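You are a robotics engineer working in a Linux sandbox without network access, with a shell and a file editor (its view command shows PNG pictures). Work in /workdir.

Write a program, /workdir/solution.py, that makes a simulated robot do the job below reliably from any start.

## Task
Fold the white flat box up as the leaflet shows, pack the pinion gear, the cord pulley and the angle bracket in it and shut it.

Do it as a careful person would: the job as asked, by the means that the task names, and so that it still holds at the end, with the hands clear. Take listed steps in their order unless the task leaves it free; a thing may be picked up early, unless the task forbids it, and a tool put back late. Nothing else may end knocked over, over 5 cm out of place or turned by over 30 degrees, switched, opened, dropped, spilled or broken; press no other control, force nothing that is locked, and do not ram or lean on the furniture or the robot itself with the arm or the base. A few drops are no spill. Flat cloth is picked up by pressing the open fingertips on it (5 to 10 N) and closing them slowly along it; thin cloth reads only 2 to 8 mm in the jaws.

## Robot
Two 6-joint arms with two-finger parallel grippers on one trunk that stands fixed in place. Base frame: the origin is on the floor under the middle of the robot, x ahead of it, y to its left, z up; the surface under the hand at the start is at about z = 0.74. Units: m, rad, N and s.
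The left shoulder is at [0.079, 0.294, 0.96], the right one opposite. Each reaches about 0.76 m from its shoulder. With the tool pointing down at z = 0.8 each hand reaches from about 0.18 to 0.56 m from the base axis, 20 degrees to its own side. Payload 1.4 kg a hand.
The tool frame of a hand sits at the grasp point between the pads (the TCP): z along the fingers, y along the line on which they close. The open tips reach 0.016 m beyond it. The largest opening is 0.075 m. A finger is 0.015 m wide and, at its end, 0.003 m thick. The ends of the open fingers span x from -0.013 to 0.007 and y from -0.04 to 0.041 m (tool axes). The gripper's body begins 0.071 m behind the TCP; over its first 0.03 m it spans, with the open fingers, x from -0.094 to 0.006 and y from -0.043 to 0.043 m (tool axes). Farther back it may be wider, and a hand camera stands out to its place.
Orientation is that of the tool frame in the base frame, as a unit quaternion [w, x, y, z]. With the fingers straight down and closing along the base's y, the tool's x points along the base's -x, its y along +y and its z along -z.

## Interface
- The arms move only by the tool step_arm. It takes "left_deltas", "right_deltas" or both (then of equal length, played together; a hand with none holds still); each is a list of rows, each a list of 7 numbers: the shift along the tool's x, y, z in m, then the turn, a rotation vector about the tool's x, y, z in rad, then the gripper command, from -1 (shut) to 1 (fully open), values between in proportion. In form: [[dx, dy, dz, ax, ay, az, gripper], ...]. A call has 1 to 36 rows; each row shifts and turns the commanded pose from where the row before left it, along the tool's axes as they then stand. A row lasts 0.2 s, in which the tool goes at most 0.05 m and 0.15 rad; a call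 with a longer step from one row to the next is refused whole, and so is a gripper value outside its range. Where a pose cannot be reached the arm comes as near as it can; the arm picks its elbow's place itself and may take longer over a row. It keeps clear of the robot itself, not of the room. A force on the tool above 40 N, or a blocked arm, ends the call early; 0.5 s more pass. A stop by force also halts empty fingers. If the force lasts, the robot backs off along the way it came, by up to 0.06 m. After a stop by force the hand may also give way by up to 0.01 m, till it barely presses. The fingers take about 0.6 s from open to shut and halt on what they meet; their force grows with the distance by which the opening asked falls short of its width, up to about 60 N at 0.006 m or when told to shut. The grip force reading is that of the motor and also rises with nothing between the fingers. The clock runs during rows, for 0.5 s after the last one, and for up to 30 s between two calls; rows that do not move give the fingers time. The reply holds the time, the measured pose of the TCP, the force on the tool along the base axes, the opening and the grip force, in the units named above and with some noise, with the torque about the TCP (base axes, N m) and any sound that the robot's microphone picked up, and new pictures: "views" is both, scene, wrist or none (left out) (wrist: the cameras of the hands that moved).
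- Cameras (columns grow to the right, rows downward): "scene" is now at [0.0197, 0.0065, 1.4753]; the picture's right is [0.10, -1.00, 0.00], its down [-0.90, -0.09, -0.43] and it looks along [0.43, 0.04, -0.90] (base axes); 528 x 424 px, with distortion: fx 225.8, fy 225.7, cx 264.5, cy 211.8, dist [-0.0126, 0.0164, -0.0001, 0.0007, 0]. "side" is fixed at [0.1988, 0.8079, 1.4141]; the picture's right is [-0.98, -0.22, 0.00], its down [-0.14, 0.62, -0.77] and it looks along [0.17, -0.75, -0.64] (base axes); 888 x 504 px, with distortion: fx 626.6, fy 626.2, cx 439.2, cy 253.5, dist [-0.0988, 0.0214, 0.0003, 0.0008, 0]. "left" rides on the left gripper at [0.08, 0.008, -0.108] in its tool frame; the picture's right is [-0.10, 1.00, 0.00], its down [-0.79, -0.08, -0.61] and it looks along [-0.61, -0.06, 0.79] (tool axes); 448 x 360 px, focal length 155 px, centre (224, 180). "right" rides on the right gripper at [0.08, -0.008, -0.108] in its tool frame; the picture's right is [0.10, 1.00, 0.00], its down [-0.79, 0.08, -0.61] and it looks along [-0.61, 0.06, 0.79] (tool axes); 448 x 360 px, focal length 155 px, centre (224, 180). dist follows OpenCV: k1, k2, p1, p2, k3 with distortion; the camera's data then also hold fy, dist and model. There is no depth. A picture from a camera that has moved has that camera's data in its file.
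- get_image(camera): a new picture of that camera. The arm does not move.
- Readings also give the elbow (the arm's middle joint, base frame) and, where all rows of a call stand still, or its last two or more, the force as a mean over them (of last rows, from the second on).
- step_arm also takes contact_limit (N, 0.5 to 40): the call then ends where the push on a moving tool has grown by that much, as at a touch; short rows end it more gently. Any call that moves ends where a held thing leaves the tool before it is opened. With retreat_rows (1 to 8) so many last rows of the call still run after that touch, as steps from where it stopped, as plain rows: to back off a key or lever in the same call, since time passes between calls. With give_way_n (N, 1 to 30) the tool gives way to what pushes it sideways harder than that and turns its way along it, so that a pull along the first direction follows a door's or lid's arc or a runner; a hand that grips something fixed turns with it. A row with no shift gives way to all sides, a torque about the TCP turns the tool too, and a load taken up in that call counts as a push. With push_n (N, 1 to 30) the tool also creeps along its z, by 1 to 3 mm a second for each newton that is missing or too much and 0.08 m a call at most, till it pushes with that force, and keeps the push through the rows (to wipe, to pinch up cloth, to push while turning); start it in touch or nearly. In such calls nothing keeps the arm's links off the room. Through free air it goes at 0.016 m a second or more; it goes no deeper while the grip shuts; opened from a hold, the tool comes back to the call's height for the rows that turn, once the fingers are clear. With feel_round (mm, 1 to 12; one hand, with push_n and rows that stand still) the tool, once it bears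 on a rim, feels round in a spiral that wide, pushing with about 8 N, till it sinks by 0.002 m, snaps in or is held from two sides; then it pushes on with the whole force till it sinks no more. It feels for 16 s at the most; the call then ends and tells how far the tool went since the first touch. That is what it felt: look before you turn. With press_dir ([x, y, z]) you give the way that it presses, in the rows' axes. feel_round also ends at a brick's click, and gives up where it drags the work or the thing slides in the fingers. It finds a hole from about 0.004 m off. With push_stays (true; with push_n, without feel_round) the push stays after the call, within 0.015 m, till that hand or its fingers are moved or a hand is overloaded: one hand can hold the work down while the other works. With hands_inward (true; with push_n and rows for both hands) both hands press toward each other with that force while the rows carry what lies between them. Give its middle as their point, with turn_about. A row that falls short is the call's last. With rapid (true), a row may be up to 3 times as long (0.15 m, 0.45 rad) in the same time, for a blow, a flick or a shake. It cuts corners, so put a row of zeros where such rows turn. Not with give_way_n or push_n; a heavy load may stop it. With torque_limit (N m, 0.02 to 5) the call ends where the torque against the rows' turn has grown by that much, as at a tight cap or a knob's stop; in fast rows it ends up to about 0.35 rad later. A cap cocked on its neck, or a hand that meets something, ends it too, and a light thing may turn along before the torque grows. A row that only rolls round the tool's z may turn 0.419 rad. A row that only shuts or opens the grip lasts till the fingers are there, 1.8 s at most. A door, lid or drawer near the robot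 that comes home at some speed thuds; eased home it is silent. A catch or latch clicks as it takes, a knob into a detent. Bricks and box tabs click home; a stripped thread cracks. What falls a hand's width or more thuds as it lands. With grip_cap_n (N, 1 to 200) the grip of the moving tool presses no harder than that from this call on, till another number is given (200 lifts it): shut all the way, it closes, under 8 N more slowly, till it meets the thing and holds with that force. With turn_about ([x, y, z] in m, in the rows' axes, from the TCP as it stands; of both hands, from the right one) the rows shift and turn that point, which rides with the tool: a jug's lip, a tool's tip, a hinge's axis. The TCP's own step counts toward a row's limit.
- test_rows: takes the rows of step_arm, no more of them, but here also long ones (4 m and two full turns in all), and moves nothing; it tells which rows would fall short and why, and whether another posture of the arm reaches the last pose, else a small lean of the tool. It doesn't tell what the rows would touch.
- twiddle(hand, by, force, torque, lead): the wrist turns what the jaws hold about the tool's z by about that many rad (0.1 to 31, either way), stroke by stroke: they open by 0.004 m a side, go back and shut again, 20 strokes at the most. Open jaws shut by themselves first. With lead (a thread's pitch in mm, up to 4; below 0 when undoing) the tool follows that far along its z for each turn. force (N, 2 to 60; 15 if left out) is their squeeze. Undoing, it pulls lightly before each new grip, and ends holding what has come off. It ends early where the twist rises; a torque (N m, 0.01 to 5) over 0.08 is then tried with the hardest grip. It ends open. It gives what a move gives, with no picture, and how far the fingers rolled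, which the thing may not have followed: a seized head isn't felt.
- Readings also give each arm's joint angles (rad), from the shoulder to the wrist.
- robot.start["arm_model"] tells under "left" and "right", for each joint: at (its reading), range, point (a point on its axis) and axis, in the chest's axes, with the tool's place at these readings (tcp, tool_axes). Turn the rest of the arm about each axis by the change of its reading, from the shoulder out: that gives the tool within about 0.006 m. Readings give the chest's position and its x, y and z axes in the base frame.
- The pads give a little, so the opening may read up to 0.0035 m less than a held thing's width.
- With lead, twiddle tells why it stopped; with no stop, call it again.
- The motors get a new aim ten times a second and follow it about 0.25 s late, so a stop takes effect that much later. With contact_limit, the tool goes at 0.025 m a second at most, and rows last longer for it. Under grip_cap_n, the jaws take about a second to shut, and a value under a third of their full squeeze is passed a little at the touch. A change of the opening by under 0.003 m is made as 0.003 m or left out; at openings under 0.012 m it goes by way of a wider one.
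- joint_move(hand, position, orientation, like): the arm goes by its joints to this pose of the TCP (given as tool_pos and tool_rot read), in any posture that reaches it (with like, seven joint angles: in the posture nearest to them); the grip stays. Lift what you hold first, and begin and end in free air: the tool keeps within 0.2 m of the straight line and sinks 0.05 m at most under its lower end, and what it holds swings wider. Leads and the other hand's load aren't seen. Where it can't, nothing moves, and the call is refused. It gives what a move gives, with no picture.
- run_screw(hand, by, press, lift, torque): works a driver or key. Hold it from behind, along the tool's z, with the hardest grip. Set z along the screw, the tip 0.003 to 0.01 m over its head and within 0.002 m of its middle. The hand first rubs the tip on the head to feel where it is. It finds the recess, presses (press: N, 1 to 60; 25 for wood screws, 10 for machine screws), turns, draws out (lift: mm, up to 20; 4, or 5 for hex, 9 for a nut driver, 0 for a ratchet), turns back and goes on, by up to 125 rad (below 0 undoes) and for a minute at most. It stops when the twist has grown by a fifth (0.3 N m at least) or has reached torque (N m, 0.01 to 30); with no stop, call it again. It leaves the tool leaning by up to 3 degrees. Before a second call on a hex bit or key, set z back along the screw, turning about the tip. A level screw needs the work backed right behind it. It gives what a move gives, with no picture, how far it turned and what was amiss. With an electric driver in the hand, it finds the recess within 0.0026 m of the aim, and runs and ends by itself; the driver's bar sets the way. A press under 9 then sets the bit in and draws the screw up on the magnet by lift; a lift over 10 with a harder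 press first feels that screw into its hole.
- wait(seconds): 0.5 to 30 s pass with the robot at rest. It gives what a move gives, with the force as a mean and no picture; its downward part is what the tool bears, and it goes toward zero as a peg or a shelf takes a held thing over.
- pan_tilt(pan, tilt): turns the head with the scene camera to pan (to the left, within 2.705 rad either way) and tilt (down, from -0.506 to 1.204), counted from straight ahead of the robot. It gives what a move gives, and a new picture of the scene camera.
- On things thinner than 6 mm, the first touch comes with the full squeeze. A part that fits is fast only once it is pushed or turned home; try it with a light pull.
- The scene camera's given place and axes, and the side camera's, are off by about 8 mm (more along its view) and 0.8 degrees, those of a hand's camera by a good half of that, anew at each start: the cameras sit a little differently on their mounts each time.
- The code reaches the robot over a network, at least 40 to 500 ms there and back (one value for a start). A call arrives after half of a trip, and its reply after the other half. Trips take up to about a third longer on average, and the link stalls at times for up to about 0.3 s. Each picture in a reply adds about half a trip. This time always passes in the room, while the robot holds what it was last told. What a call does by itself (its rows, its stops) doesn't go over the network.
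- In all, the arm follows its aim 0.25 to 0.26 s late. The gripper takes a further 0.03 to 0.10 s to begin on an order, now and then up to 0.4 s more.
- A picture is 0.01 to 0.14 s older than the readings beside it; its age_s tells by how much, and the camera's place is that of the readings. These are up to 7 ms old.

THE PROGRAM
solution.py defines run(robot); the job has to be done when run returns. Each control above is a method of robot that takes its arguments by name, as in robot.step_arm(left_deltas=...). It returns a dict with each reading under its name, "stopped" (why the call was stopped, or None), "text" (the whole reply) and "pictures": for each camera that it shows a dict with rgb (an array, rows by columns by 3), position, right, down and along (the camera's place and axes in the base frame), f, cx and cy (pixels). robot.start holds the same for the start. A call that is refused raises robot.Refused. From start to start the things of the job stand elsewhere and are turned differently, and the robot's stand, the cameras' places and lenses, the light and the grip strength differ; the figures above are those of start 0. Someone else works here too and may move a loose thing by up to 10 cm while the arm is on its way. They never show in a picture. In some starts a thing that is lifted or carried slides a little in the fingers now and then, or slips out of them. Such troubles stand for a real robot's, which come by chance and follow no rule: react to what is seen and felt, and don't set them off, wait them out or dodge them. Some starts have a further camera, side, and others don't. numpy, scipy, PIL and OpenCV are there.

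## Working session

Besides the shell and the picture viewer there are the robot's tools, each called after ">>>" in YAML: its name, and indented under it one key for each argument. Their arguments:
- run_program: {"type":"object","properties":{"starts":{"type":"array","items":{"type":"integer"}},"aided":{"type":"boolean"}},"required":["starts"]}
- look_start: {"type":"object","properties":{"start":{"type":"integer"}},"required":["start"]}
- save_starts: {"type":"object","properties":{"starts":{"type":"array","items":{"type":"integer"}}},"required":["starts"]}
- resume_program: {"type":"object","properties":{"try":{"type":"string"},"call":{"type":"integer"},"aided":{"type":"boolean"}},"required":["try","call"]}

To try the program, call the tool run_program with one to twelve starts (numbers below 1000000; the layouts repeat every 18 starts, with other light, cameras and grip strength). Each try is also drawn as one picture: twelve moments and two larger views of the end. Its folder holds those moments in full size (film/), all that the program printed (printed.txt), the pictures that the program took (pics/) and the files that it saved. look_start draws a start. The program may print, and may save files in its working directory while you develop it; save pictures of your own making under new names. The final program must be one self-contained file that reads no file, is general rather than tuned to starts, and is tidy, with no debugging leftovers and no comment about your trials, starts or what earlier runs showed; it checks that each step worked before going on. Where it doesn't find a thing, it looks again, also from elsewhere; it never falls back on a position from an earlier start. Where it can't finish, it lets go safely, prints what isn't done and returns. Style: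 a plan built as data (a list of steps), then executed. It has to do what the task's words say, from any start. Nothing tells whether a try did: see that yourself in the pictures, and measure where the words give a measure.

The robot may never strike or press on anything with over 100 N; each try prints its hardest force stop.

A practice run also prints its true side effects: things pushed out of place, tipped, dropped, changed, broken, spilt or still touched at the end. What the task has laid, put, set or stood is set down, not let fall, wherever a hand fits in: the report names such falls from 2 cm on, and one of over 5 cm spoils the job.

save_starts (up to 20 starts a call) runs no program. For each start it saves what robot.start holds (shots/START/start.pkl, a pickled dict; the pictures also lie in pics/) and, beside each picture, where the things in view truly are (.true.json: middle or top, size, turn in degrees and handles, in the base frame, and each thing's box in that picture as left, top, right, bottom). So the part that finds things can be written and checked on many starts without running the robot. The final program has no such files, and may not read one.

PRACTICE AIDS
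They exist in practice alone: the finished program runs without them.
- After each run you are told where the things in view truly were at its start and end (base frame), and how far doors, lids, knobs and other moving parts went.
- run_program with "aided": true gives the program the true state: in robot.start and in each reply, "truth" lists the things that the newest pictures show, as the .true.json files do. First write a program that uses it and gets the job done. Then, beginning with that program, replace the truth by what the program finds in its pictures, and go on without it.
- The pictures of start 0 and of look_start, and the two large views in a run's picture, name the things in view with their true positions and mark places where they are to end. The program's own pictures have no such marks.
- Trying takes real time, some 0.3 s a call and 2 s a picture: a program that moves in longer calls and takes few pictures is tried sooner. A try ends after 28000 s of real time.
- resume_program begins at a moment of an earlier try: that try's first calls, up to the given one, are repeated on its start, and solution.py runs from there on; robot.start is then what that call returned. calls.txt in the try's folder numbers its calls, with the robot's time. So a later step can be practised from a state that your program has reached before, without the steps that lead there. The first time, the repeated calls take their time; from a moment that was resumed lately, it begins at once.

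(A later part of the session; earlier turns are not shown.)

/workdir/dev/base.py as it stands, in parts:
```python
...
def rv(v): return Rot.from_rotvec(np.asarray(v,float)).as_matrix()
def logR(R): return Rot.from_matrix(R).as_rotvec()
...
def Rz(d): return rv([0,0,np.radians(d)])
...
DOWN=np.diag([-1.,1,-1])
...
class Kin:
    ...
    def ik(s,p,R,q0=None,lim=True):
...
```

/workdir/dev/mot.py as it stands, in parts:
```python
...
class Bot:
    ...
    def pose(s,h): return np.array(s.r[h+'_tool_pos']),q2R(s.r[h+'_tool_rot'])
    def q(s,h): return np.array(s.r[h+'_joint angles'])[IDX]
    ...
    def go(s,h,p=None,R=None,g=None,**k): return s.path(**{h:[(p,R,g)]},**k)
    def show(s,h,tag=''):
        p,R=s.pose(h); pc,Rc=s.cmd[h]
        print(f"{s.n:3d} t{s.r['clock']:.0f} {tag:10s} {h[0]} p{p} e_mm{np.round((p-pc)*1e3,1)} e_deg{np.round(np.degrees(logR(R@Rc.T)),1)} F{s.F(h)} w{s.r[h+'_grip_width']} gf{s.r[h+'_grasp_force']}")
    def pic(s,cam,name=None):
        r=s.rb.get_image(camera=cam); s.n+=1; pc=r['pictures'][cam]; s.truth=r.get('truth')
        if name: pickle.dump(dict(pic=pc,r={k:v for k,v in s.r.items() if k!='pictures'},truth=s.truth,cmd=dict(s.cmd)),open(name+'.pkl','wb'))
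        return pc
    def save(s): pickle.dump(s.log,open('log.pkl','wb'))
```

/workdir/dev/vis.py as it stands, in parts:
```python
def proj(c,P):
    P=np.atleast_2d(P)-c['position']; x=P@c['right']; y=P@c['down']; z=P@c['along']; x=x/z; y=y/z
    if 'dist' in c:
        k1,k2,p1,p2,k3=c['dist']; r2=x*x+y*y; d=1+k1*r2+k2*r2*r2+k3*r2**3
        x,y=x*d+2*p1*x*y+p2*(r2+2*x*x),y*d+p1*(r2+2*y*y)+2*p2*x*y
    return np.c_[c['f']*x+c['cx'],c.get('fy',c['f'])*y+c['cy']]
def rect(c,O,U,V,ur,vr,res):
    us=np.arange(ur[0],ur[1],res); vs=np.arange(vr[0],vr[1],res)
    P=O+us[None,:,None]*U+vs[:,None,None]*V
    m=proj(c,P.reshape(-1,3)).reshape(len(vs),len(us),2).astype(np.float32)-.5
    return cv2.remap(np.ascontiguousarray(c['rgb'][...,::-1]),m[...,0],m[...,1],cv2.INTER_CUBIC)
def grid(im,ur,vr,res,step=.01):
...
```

View /workdir/tmp/a.png

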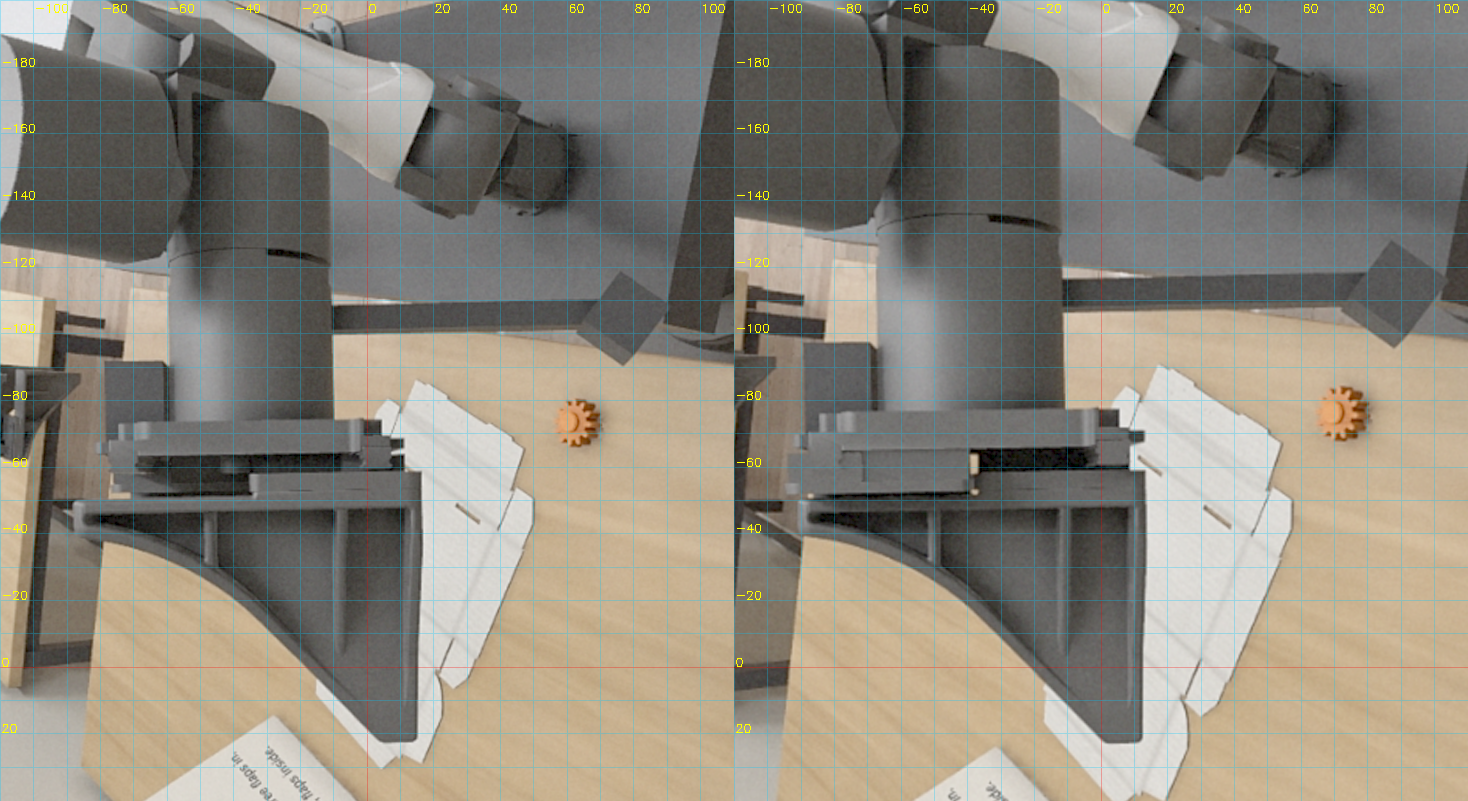

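View /workdir/tmp/b.png

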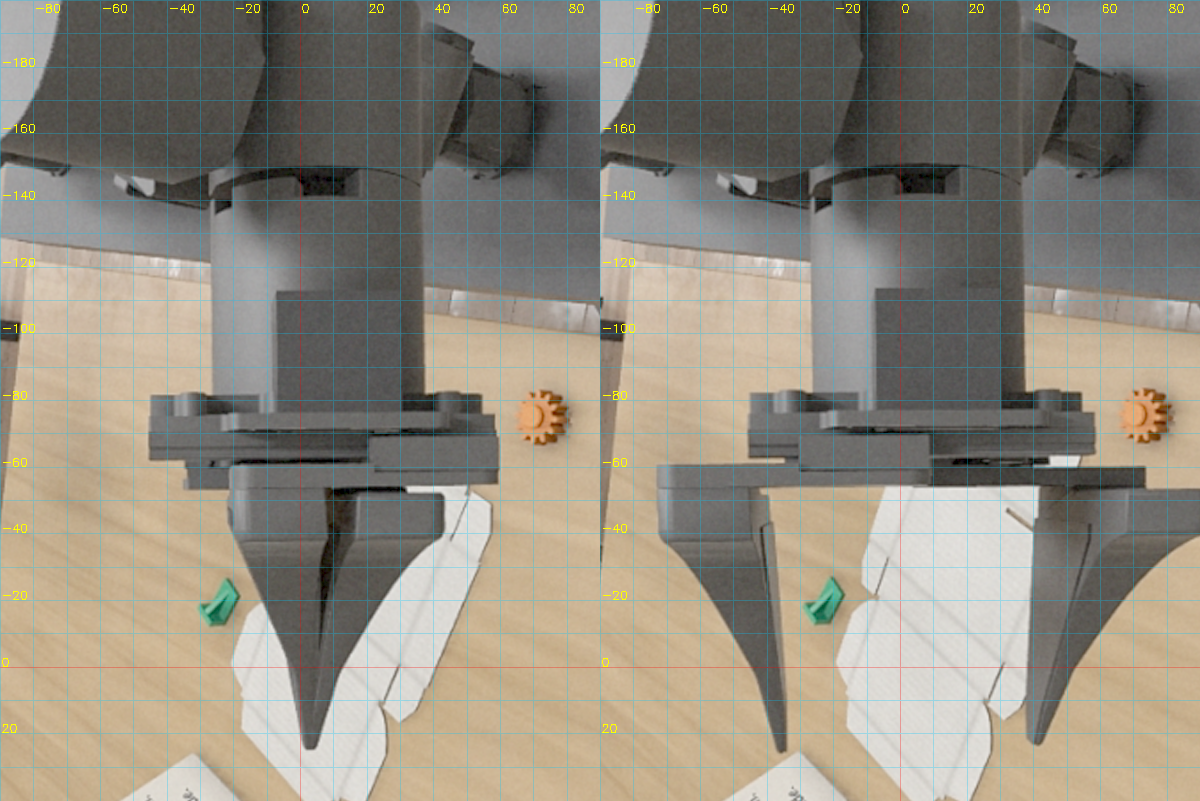

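```bash
cd /workdir; cat > tmp/t.py <<'E'
exec(open('dev/base.py').read());exec(open('dev/vis.py').read())
out=[]
a=np.radians(-105.2);U=np.array([np.cos(a),np.sin(a),0]);V=np.array([-np.sin(a),np.cos(a),0])
ur=(-.14,.14);vr=(-.26,.16)
for n in ('box0','box3'):
    d=pickle.load(open(f'runs/003_start0/{n}.pkl','rb'));  c=d['pic']
    im=rect(c,np.array([.394,.121,.743]),U,-V,ur,vr,.0005)
    out.append(grid(im,ur,vr,.0005,.02))
c=pickle.load(open('shots/1/start.pkl','rb'))['pictures']['side']
a=np.radians(-93);U=np.array([np.cos(a),np.sin(a),0]);V=np.array([-np.sin(a),np.cos(a),0])
out.append(grid(rect(c,np.array([.288,.094,.743]),U,-V,ur,vr,.0005),ur,vr,.0005,.02))
cv2.imwrite('tmp/a.png',np.hstack(out))
E
python3 tmp/t.py
```

```text
(no output)
```

View /workdir/tmp/a.png

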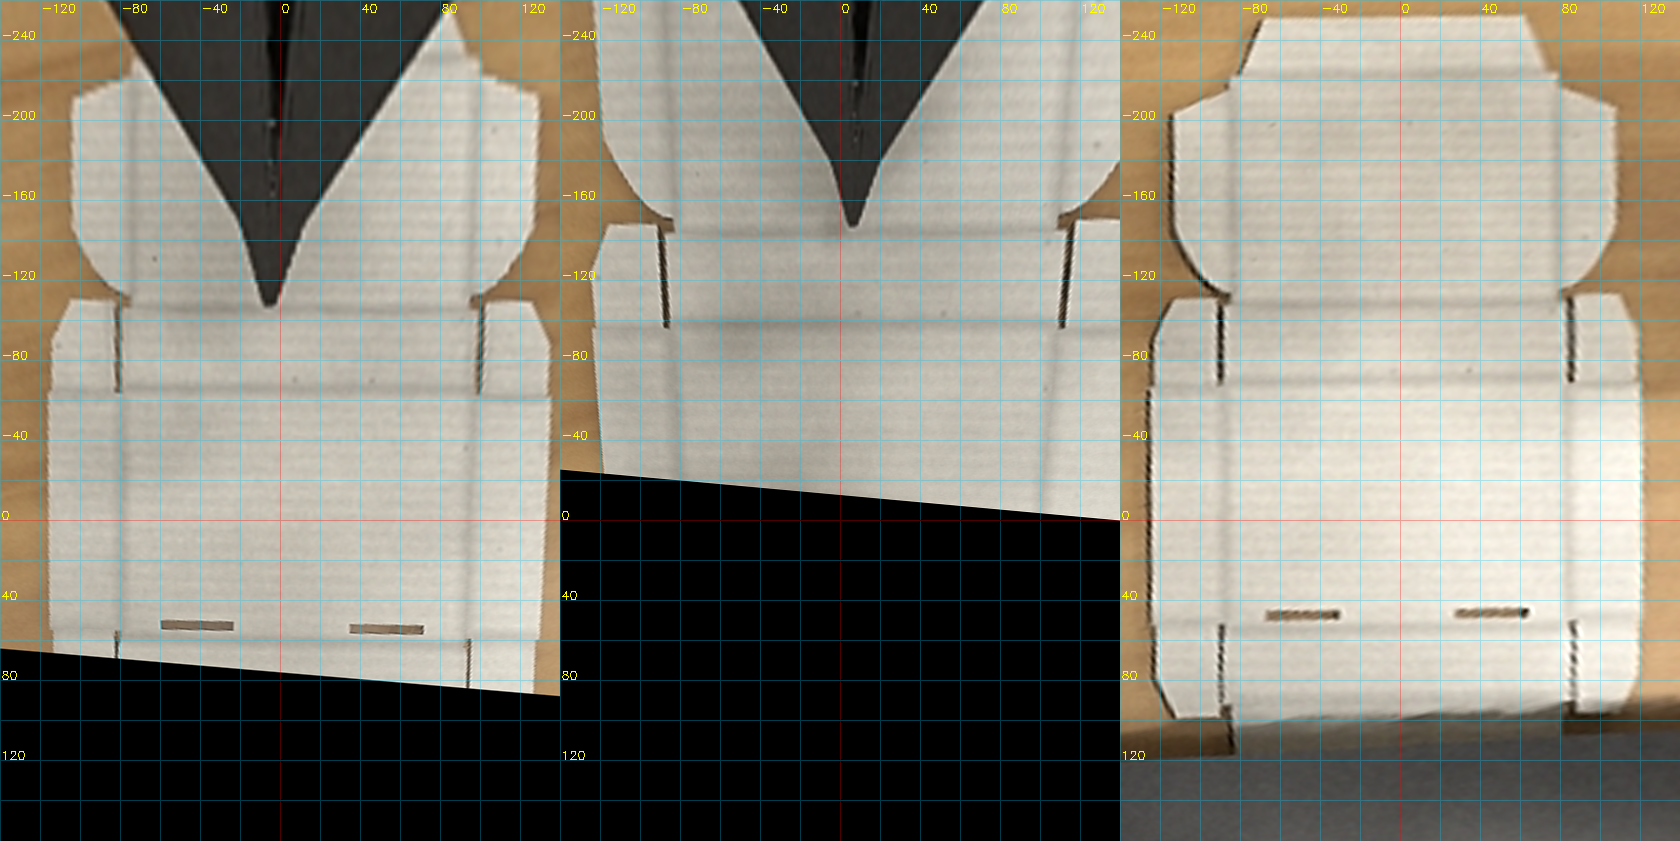

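```bash
cd /workdir; cat > tmp/t.py <<'E'
exec(open('dev/base.py').read());exec(open('dev/vis.py').read())
import json,glob
ur=(-.15,.15);vr=(-.27,.17);res=.0005
ims=[];ms=[]
for s in range(18):
    b=[t for f in glob.glob(f'shots/{s}/pics/*.true.json') for t in json.load(open(f))['things'] if t['name']=='white flat box'][0]
    c=pickle.load(open(f'shots/{s}/start.pkl','rb'))['pictures']['side']
    a=np.radians(b['yaw']);U=np.array([np.cos(a),np.sin(a),0]);V=np.array([-np.sin(a),np.cos(a),0])
    im=rect(c,np.array([*b['centre'][:2],.743]),U,-V,ur,vr,res)
    ims.append(im)
    ms.append(cv2.GaussianBlur(im[...,0].astype(np.float32)/np.median(im[450:600,220:380,0]),(0,0),1.5))
cv2.imwrite('tmp/b.png',np.vstack([np.hstack([cv2.resize(i,None,fx=.25,fy=.25) for i in ims[k:k+9]]) for k in (0,9)]))
ref=ms[0]
for it in range(2):
  al=[];Ws=[]
  for im,m in zip(ims,ms):
    try:
        W=np.eye(2,3,dtype=np.float32)
        cc,W=cv2.findTransformECC(cv2.GaussianBlur(ref,(0,0),6),cv2.GaussianBlur(m,(0,0),6),W,cv2.MOTION_EUCLIDEAN,(3,60,1e-5))
        W=np.vstack([W,[0,0,1]]).astype(np.float32)
        cc,W=cv2.findTransformECC(ref,m,W,cv2.MOTION_HOMOGRAPHY,(3,60,1e-5))
    except Exception as e: continue
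    print(round(cc,3),end=' ')
    if cc>.93:
        a=cv2.warpPerspective(im,W,im.shape[1::-1],flags=cv2.INTER_CUBIC|cv2.WARP_INVERSE_MAP).astype(np.float32)
        al.append(a/np.median(a[450:600,220:380],axis=(0,1))*200);Ws.append(W/W[2,2])
  med=np.median(al,axis=0); Wm=np.mean(Ws,axis=0)
  med=cv2.warpPerspective(med,Wm,med.shape[1::-1],flags=cv2.INTER_CUBIC,borderMode=cv2.BORDER_REPLICATE); ref=cv2.GaussianBlur(med[...,0]/200,(0,0),1.5).astype(np.float32); print(len(al))
np.save('tmp/med.npy',med)
big=cv2.resize(np.clip(med,0,255).astype(np.uint8),None,fx=2,fy=2,interpolation=cv2.INTER_CUBIC)
big=grid(big,ur,vr,res/2,.01)
cv2.imwrite('tmp/a.png',np.hstack([big[:880,560:],big[880:,560:]]))
g=med[...,0]
def prof(line,x0):
    d=np.gradient(cv2.GaussianBlur(line[None].astype(np.float32),(0,0),1)[0]); 
    e=[(round((x0+i*res)*1e3,1),int(d[i])) for i in range(1,len(d)-1) if abs(d[i])>5 and abs(d[i])>=abs(d[i-1]) and abs(d[i])>abs(d[i+1])]
    l=cv2.GaussianBlur(line[None].astype(np.float32),(0,0),1.5)[0]; hp=l-cv2.GaussianBlur(line[None].astype(np.float32),(0,0),6)[0]
    m=[round((x0+i*res)*1e3,1) for i in range(1,len(d)-1) if hp[i]<-3 and l[i]>140 and l[i]<=l[i-1] and l[i]<l[i+1]]
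    return e,m
for v in (-.235,-.215,-.17,-.09,-.075,0,.056,.075,.12,.142):
    i=int((v-vr[0])/res); print('v',-v,prof(g[i-3:i+4].mean(0),ur[0]))
for u in (-.1,-.05,0,.05,.075,.1):
    i=int((u-ur[0])/res); print('u',u,prof(g[:,i-5:i+6].mean(1),vr[0]))
E
python3 tmp/t.py
```

```text
numpy/_core/fromnumeric.py:3860: RuntimeWarning: Mean of empty slice.
  return _methods._mean(a, axis=axis, dtype=dtype,
numpy/_core/_methods.py:144: RuntimeWarning: invalid value encountered in scalar divide
  ret = ret.dtype.type(ret / rcount)
Traceback (most recent call last):
  File "/workdir/tmp/t.py", line 28, in <module>
    med=cv2.warpPerspective(med,Wm,med.shape[1::-1],flags=cv2.INTER_CUBIC,borderMode=cv2.BORDER_REPLICATE); ref=cv2.GaussianBlur(med[...,0]/200,(0,0),1.5).astype(np.float32); print(len(al))
cv2.error: OpenCV(4.12.0) :-1: error: (-5:Bad argument) in function 'warpPerspective'
> Overload resolution failed:
>  - Can't parse 'dsize'. Expected sequence length 2, got 0
>  - Can't parse 'dsize'. Expected sequence length 2, got 0
```

View /workdir/tmp/a.png

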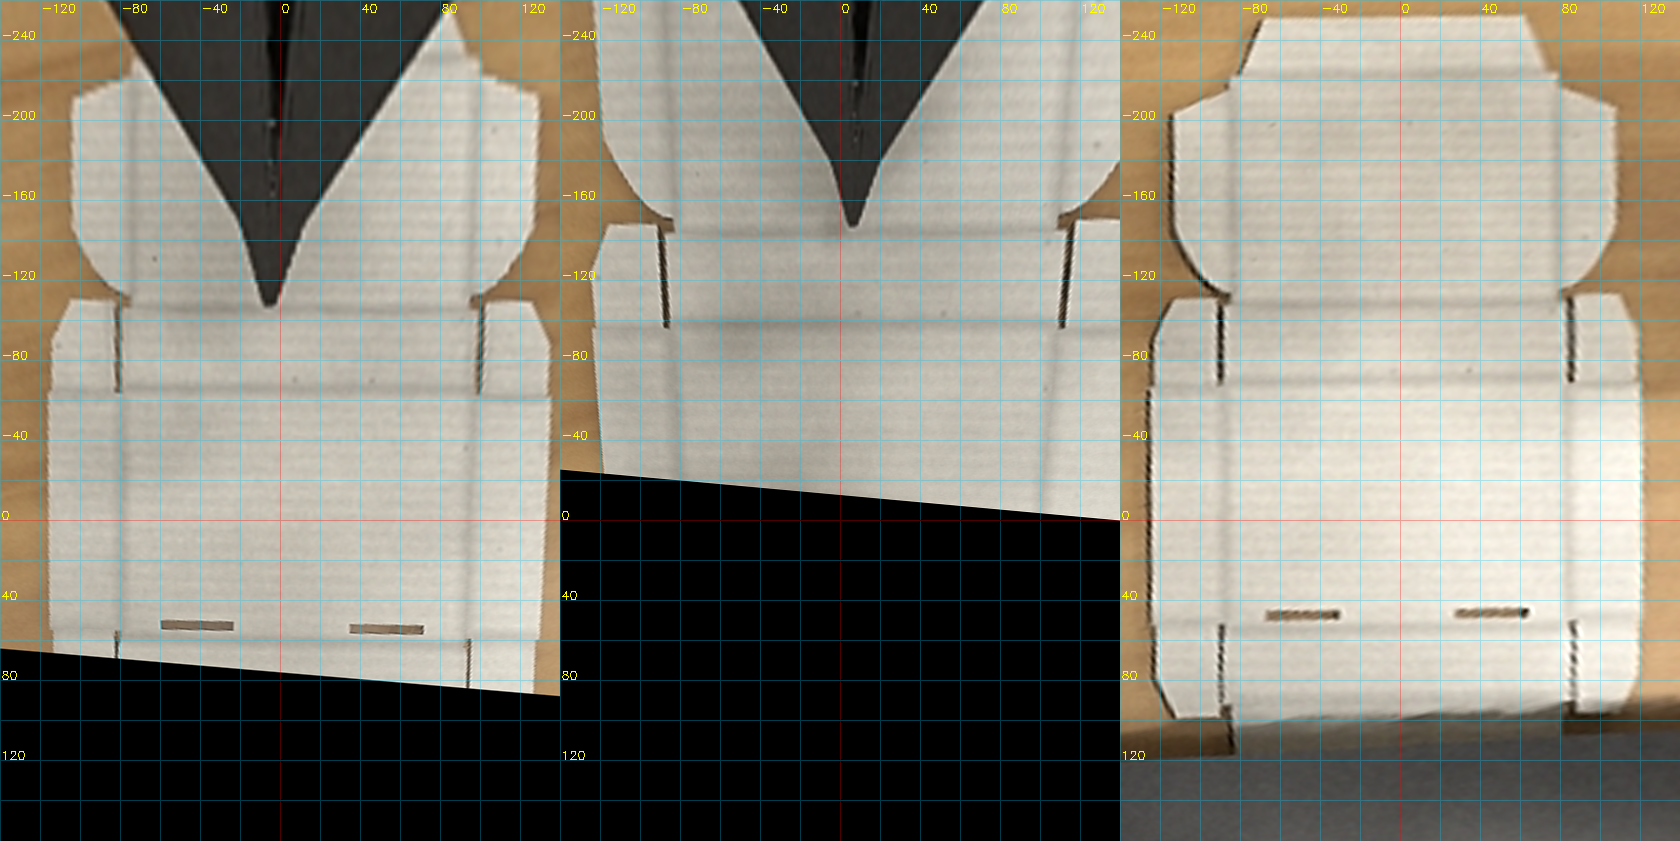

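```bash
cd /workdir; sed -i 's|ms.append(cv2.GaussianBlur(im\[...,0\].astype(np.float32)/np.median(im\[450:600,220:380,0\]),(0,0),1.5))|ms.append(cv2.GaussianBlur(im[...,0].astype(np.float32)/float(np.median(im[450:600,220:380,0])),(0,0),1.5))|' tmp/t.py; python3 tmp/t.py
```

```text
1.0 0.802 0.933 0.812 0.935 0.672 0.855 0.912 0.858 0.913 0.856 0.916 0.706 0.928 0.806 0.871 0.92 0.85 3
0.976 0.867 0.97 0.854 0.965 0.687 0.875 0.932 0.844 0.901 0.902 0.902 0.728 0.932 0.822 0.883 0.955 0.825 6Traceback (most recent call last):
  File "/workdir/tmp/t.py", line 32, in <module>
    cv2.imwrite('tmp/a.png',np.hstack([big[:880,560:],big[880:,560:]]))
                            ~~~~~~~~~^^^^^^^^^^^^^^^^^^^^^^^^^^^^^^^^^
    return _nx.concatenate(arrs, 1, dtype=dtype, casting=casting)
           ~~~~~~~~~~~~~~~^^^^^^^^^^^^^^^^^^^^^^^^^^^^^^^^^^^^^^^
ValueError: all the input array dimensions except for the concatenation axis must match exactly, but along dimension 0, the array at index 0 has size 880 and the array at index 1 has size 882
```

```bash
cd /workdir; sed -i 's|big\[880:,560:\]|big[880:1760,560:]|; s|cc>.93|cc>.895|' tmp/t.py; python3 tmp/t.py
```

```text
1.0 0.802 0.933 0.812 0.935 0.672 0.855 0.912 0.858 0.913 0.856 0.916 0.706 0.928 0.806 0.871 0.92 0.85 8
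0.976 0.867 0.956 0.853 0.972 0.672 0.874 0.941 0.852 0.911 0.899 0.906 0.725 0.951 0.833 0.876 0.957 0.842 9
v 0.235 ([(-68.5, 14), (70.0, -12)], [])
v 0.215 ([(-82.0, 9), (84.5, -7), (148.0, -5)], [])
v 0.17 ([(-110.5, 19), (111.0, -14)], [-81.0, 83.0])
v 0.09 ([(-119.0, 12), (-89.5, -14), (-86.0, 14), (86.5, -20), (90.0, 16), (119.0, -13)], [])
v 0.075 ([(-121.0, 16), (-89.5, -17), (-86.5, 16), (86.5, -14), (90.5, 13), (122.0, -13), (147.0, -5)], [])
v 0 ([(-126.5, -7), (-124.0, 21), (124.0, -16)], [-86.5, 85.5])
v -0.056 ([(-123.0, 14), (-66.0, -12), (-29.0, 17), (29.0, -12), (66.0, 14), (123.5, -13), (146.5, -24)], [-87.5, 87.0])
v -0.075 ([(-121.5, 18), (-90.5, -14), (-87.5, 12), (87.5, -12), (90.5, 12), (121.5, -14), (146.5, -24)], [89.0])
v -0.12 ([(-145.0, 5), (-82.5, 21), (82.0, -11)], [])
v -0.142 ([(-149.5, 7), (-67.5, -6), (-64.5, 12), (-31.0, -10), (30.5, 14), (64.0, -10)], [-41.5])
u -0.1 ([(-202.5, 13), (-121.0, -7), (-105.0, 13), (105.0, -21)], [-62.0, 57.5])
u -0.05 ([(-245.0, 11), (52.0, -22), (57.0, 16), (143.0, -18), (168.0, -18)], [-216.5, -101.0, -62.5, 62.0, 98.0, 106.0])
u 0 ([(-244.0, 10), (140.0, -19), (168.5, -5)], [-216.0, -100.5, -62.5, 62.0, 98.0, 106.0])
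u 0.05 ([(-244.5, 11), (52.5, -21), (57.5, 12), (143.0, -20), (169.0, -5)], [-217.5, -215.0, -101.0, -63.5, 98.5, 105.5])
u 0.075 ([(-268.0, 7), (140.0, -19)], [-101.5, -63.5, 62.5, 105.5])
u 0.1 ([(-267.5, 8), (-202.5, 10), (-118.0, -8), (-104.5, 14), (105.5, -20)], [-59.0, 58.0])
```

View /workdir/tmp/a.png

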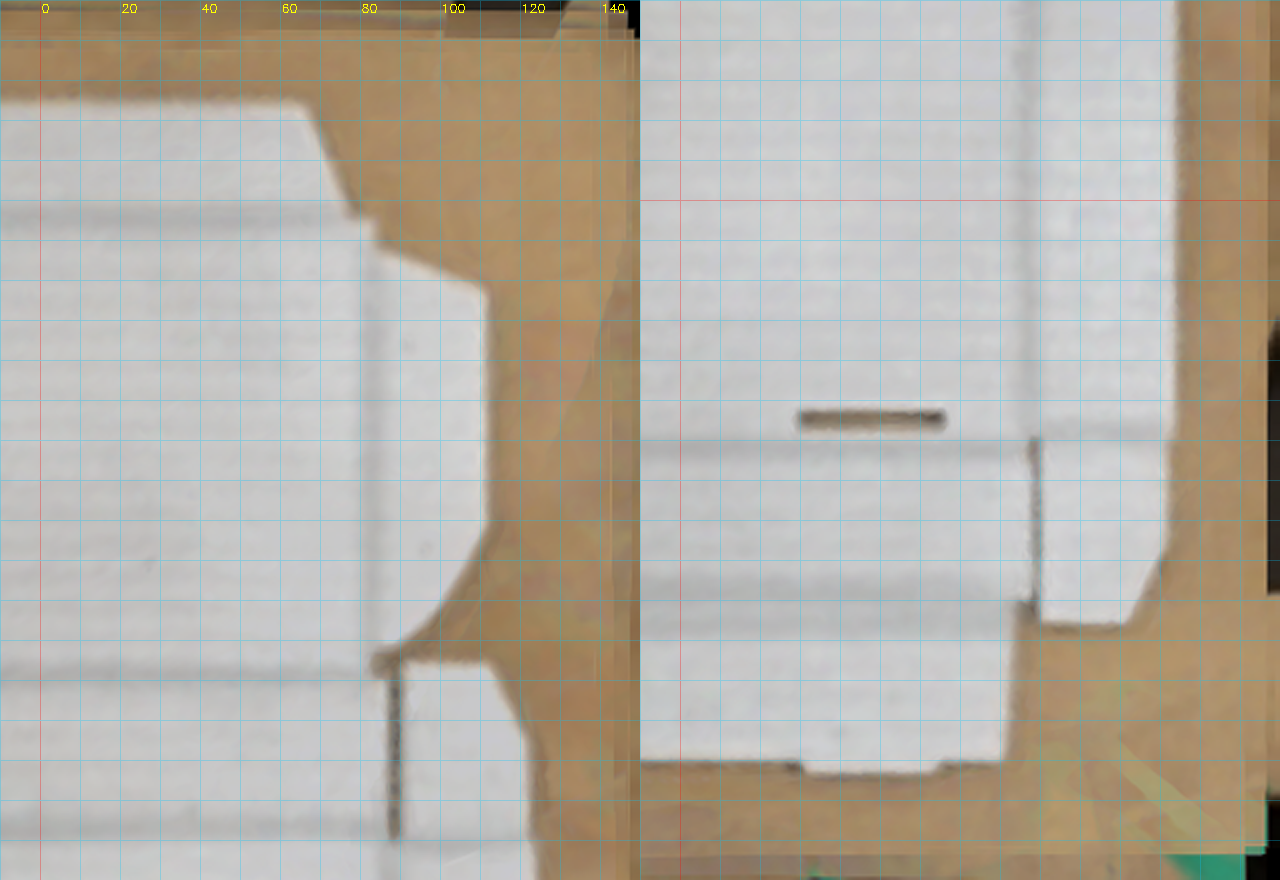

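```bash
cd /workdir
cat > dev/flat.py <<'E'
HALF=np.array([(0,244.5),(66,244.5),(78,216),(83,216),(83,208),(111,197.5),(111,139),(104.5,125.5),(95,113.5),(83,107),(83,100),(87,100),(90,105),(112,105),(121.5,86),(121.5,59.5),(124,59.5),(124,-59.5),(121.5,-59.5),(121.5,-86),(112,-105),(90,-105),(87,-100),(83.5,-100),(83.5,-106.5),(81,-140),(65,-140),(64,-143),(31,-143),(30,-140),(0,-140)])*1e-3
OUT=np.vstack([HALF[:-1],(HALF*[-1,1])[::-1][:-1]])
def samples(poly,step=.004,sign=1):
    P=[];N=[]
    for a,b in zip(poly,np.roll(poly,-1,0)):
        L=np.linalg.norm(b-a)
        if L<.009: continue
        t=(b-a)/L; k=max(1,int((L-.004)/step))
        for s in (np.arange(k)+.5)/k: P.append(a+t*(.002+s*(L-.004))); N.append(sign*np.array([-t[1],t[0]]))
    return np.array(P),np.array(N)
SP,SN=samples(OUT)
def cam_T(c): return np.array(c['position'],float),Rot.from_matrix(np.c_[c['right'],c['down'],c['along']]).as_matrix()
def with_T(c,p,R): return dict(c,position=p,right=R[:,0],down=R[:,1],along=R[:,2])
def fit_cam(c,box,ranges=(25,16,10,6,4,3,3),ztop=.743):
    """camera pose from the flat blank at box=(x,y,yaw)"""
    Rb=Rz(box[2]); P=np.c_[SP,np.zeros(len(SP))]@Rb.T+[box[0],box[1],ztop]; N=np.c_[SN,np.zeros(len(SN))]@Rb.T
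    T=np.cross(N,[0,0,1.]); g=cv2.GaussianBlur(c['rgb'][...,2].astype(np.float32),(0,0),.6); h,w=g.shape
    p,R=cam_T(c); p0,R0=p,R; mid=P.mean(0)
    for rg in ranges:
        cc=with_T(c,p,R); x=proj(cc,P); t=proj(cc,P+1e-3*T)-x; t/=np.linalg.norm(t,axis=1)[:,None]; n=np.c_[-t[:,1],t[:,0]]; n*=np.sign(((proj(cc,P+1e-3*N)-x)*n).sum(1))[:,None]
        s=np.arange(-rg-2,rg+2.01,.5); X=(x[:,None]+s[None,:,None]*n[:,None]-.5).astype(np.float32)
        I=cv2.remap(g,X[...,0],X[...,1],cv2.INTER_LINEAR,borderValue=np.nan)
        D=(I[:,:-2]-I[:,2:])[:,3:-3]; out=I[:,8:]; inn=I[:,:-8]; white=np.nanpercentile(I[:,:4],70)
        D=np.nan_to_num(D*(inn>.65*white)*(out>.22*white)*(out<.8*inn)); k=np.clip(D.argmax(1),1,D.shape[1]-2); i=np.arange(len(k))
        a,b,d=D[i,k-1],D[i,k],D[i,k+1]; ok=(b>.06*white)&(a>0)&(d>0)&(b>=a)&(b>=d)&((P-p)@R[:,2]>.03)
        off=s[4:-4][k]+.25*(a-d)/np.minimum(a-2*b+d,-1e-6); tg=x+off[:,None]*n
        if ok.sum()<20: return None
        def res(v): return ((proj(with_T(c,p+v[:3],rv(v[3:])@R),P[ok])-tg[ok])*n[ok]).sum(1)
        for it in range(4):
            r=res(np.zeros(6)); J=np.array([(res(np.eye(6)[j]*1e-5)-r)/1e-5 for j in range(6)]).T
            W=1/(1+(r/max(.5,rg/5))**2); Pr=np.diag([1/.01**2]*3+[1/.06**2]*3)*(rg/3)**2*.3
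            A=J.T@(W[:,None]*J)+Pr; v=-np.linalg.solve(A,J.T@(W*r)+Pr@np.r_[p-p0,logR(R@R0.T)]); p=p+v[:3]; R=rv(v[3:])@R
    return dict(p=p,R=R,rms=np.sqrt((W*r*r).sum()/W.sum()),n=int((abs(r)<1).sum()),P=P[ok][abs(r)<1.2],tg=tg[ok][abs(r)<1.2],nrm=n[ok][abs(r)<1.2],A=A)
E
cat > tmp/t.py <<'E'
for f in ('base','vis','flat'): exec(open(f'dev/{f}.py').read())
import json,glob
for s in range(18):
    b=[t for f in glob.glob(f'shots/{s}/pics/*.true.json') for t in json.load(open(f))['things'] if t['name']=='white flat box'][0]
    d=pickle.load(open(f'shots/{s}/start.pkl','rb'))
    for h in ('left','right'):
        c=d['pictures'][h]; f=fit_cam(c,(*b['centre'][:2],b['yaw'])); p,R=cam_T(c)
        if f and f['n']>90:
            E=f['R']@R.T; tcp=np.array(d[h+'_tool_pos'])
            print(s,h[0],c['f'],f['n'],round(f['rms'],2),'cam',np.round((f['p']-p)*1e3,1),np.round(np.degrees(logR(E)),1),'tcp',np.round(1e3*(f['p']+E@(tcp-p)-tcp),1))
E
python3 tmp/t.py 2>&1 | grep -v Warn
```

```text
0 l 155.1 219 0.17 cam [11.  -4.4  2. ] [1.5 2.8 1.1] tcp [ 5.8 -0.  -2. ]
0 r 155.1 205 0.14 cam [  6.9 -10.9  -0.9] [-2.8 -0.5  2.3] tcp [  7.5 -13.   -0.6]
1 l 155.1 184 0.19 cam [-2.6  0.3 -7.7] [-0.9 -3.  -2. ] tcp [ 2.5 -4.2 -3.3]
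1 r 155.1 172 0.17 cam [-1.6 -1.1 -5.9] [-0.2 -2.8  0.9] tcp [ 3.4 -0.1 -1.8]
2 l 155.1 221 0.2 cam [-1.2  4.5  5.4] [1.1 1.7 1. ] tcp [-4.2  8.   3. ]
2 r 155.1 93 0.16 cam [ 7.3 13.   8.5] [-1.4  3.9 -1.5] tcp [-0.2  8.3  3.1]
3 l 155.1 169 0.17 cam [-0.5  3.7 -1.9] [-1.3 -0.2 -1.9] tcp [-0.5 -1.4 -1.4]
3 r 155.1 171 0.22 cam [ 0.7  1.2 -1.1] [-0.6  1.2 -3.1] tcp [-1.3 -4.3 -2.9]
4 l 155.1 210 0.18 cam [ 7.6 -1.5  9.9] [0.  2.4 2.2] tcp [3.3 1.7 6.5]
4 r 155.1 216 0.15 cam [  1.7 -11.8   0.1] [-0.3 -1.   4. ] tcp [ 2.7 -6.8  1.4]
5 l 155.1 202 0.18 cam [  6.3   0.5 -12.7] [-0.1 -1.6 -1.3] tcp [  9.1  -1.4 -10.4]
5 r 155.1 179 0.19 cam [ 7.  -0.9 -3.1] [ 0.6  2.2 -2.1] tcp [ 3.1 -2.6 -6. ]
6 l 155.1 194 0.21 cam [-9.8  3.9  1.3] [-1.3 -3.5 -0.8] tcp [-3.5  0.4  6.3]
6 r 155.1 183 0.17 cam [-0.5 -1.8  1.1] [ 2.6 -0.3 -1.8] tcp [0.4 0.5 2. ]
7 l 155.1 211 0.14 cam [ 9.4  4.  -5.9] [ 2.5 -0.8  1.6] tcp [10.9 10.9 -5.1]
7 r 155.1 211 0.16 cam [ -5.7   2.8 -10.4] [-0.4 -3.2 -3. ] tcp [ 0.6 -2.2 -5.9]
8 l 155.1 193 0.18 cam [ 9.7 -5.5  4.5] [2.1 2.7 3.8] tcp [5.  3.5 0.6]
8 r 155.1 204 0.14 cam [ 7.1 -1.3 -7.9] [-0.4 -0.6  0.7] tcp [ 8.1 -1.1 -7.2]
9 l 155.1 214 0.19 cam [-8.  -8.2 -5. ] [-1.5 -2.6  0.9] tcp [-3.2 -9.6 -1. ]
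9 r 155.1 206 0.15 cam [ 4.9 -4.9  0.6] [1.8 0.2 1.2] tcp [4.3 0.2 0.7]
10 l 155.1 208 0.18 cam [-1.5  1.2  1.9] [ 2.6  0.3 -1.5] tcp [-2.2  3.8  1.3]
10 r 155.1 215 0.18 cam [ -0.3   4.9 -17.2] [ 0.2 -3.2  0.6] tcp [  5.7   6.1 -12.5]
11 l 155.1 215 0.16 cam [16.9  3.8  4.7] [ 0.5  5.2 -0.1] tcp [ 7.   4.5 -2.1]
11 r 155.1 207 0.16 cam [-5.6  5.3 -8.7] [ 1.  -2.2  0.7] tcp [-1.6  8.1 -5.3]
12 l 155.1 166 0.17 cam [-2.7 -4.2  1.1] [-0.6  0.3  2.3] tcp [-2.9 -2.2  0.7]
12 r 155.1 135 0.15 cam [ 11.2  -2.  -12.6] [-0.7 -0.4  4. ] tcp [ 11.2   2.3 -12.2]
13 l 155.1 214 0.19 cam [-3.9 -1.6  3.8] [ 0.3 -3.1  0.5] tcp [ 1.9 -0.4  8.2]
13 r 155.1 222 0.18 cam [  6.2 -10.3  -5.9] [-1.2  0.8  4.7] tcp [ 3.9 -6.1 -7.1]
14 l 155.1 208 0.17 cam [13.3  3.3 -8.4] [ 1.2 -0.2  1.2] tcp [13.8  7.2 -8.3]
14 r 155.1 205 0.17 cam [ 7.1 -0.4  0.4] [-0.5 -0.1  2.2] tcp [7.  1.7 0.5]
15 l 155.1 151 0.44 cam [-45.5 -19.9  -4.4] [ 4.8 -5.8 -1.8] tcp [-35.4 -14.1   3.7]
15 r 155.1 182 0.2 cam [ 5.7 -5.1 -9. ] [ 1.2  2.1 -0.5] tcp [  1.8  -3.4 -11.6]
16 l 155.1 225 0.16 cam [10.5  0.1  1.3] [-0.1  2.9  0.3] tcp [ 5.1  0.4 -2.8]
16 r 155.1 211 0.16 cam [-9.7 10.7 -4.6] [ 2.  -2.6 -4.3] tcp [-4.3  8.6 -0.8]
17 l 155.1 193 0.18 cam [ 4.4  6.6 -8.4] [-0.9 -1.6 -4. ] tcp [ 6.5 -1.  -5.9]
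17 r 155.1 208 0.18 cam [-5.1  6.2  3.4] [-3.  -0.1 -1.2] tcp [-4.8 -1.1  3.2]
```

```bash
cd /workdir; cat > tmp/e1.py <<'E'
def run(robot):
    b=Bot(robot); rng=np.random.default_rng(1)
    t=[x for x in robot.start['truth'] if x['name']=='white flat box'][0]; C=np.array(t['centre'])
    k=0
    for h,o,sg in (('left','right',1),('right','left',-1)):
        b.go(o,[.25,-.33*sg,.99],DOWN); b.go(h,[C[0],C[1]+.05*sg,.9],Rz(-40*sg)@DOWN,g=-1 if sg>0 else 1)
        n=0
        while n<22:
            p=C+[rng.uniform(-.06,.1),sg*rng.uniform(-.05,.14),rng.uniform(.08,.17)]
            R=rv([rng.uniform(-.6,.6),rng.uniform(-.5,.3),0])@Rz(sg*rng.uniform(-130,30))@DOWN
            ok=True; q=b.q(h); p0,R0=b.cmd[h]
            for u in np.linspace(0,1,8):
                pu=p0+(p-p0)*u; Ru=R0@rv(u*logR(R0.T@R)); q,e=b.kin[h].ik(pu,Ru,q)
                pts=pu+np.array([[.1,0,-.115],[-.09,.08,-.04],[-.09,-.08,-.04],[0,.04,.016],[0,-.04,.016]])@Ru.T
                ok&=e<1e-3 and (np.minimum(q-b.kin[h].rng[:,0],b.kin[h].rng[:,1]-q)>.08).all() and pts[:,2].min()>.775 and pts[:,0].min()>.2 and pts[:,0].max()<.6
            cam=p+R@[.08,0,-.108]; al=R@[-.61,0,.79]; hit=cam+al*(.74-cam[2])/al[2]
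            if not ok or np.linalg.norm(hit-C-[.06,-.02*sg,0])>.13: continue
            b.go(h,p,R,hold=3,v=.04); b.pic(h,f'c{k:02d}{h[0]}'); k+=1; n+=1
        R=Rz(-40*sg)@DOWN; p=C+[.05,.04*sg,.06]
        b.go(h,p+[0,0,.06],R,g=-1); b.go(h,p,R)
        for z in (.77,.76,.755,.75,.745,.74,.735,.745,.755,.77):
            b.go(h,[p[0],p[1],z],v=.004,hold=3); b.show(h); b.pic(h,f'c{k:02d}{h[0]}'); k+=1
        b.go(h,p+[0,0,.15])
    b.save()
E
cat dev/base.py dev/mot.py tmp/e1.py > solution.py
```

```text
(no output)
```

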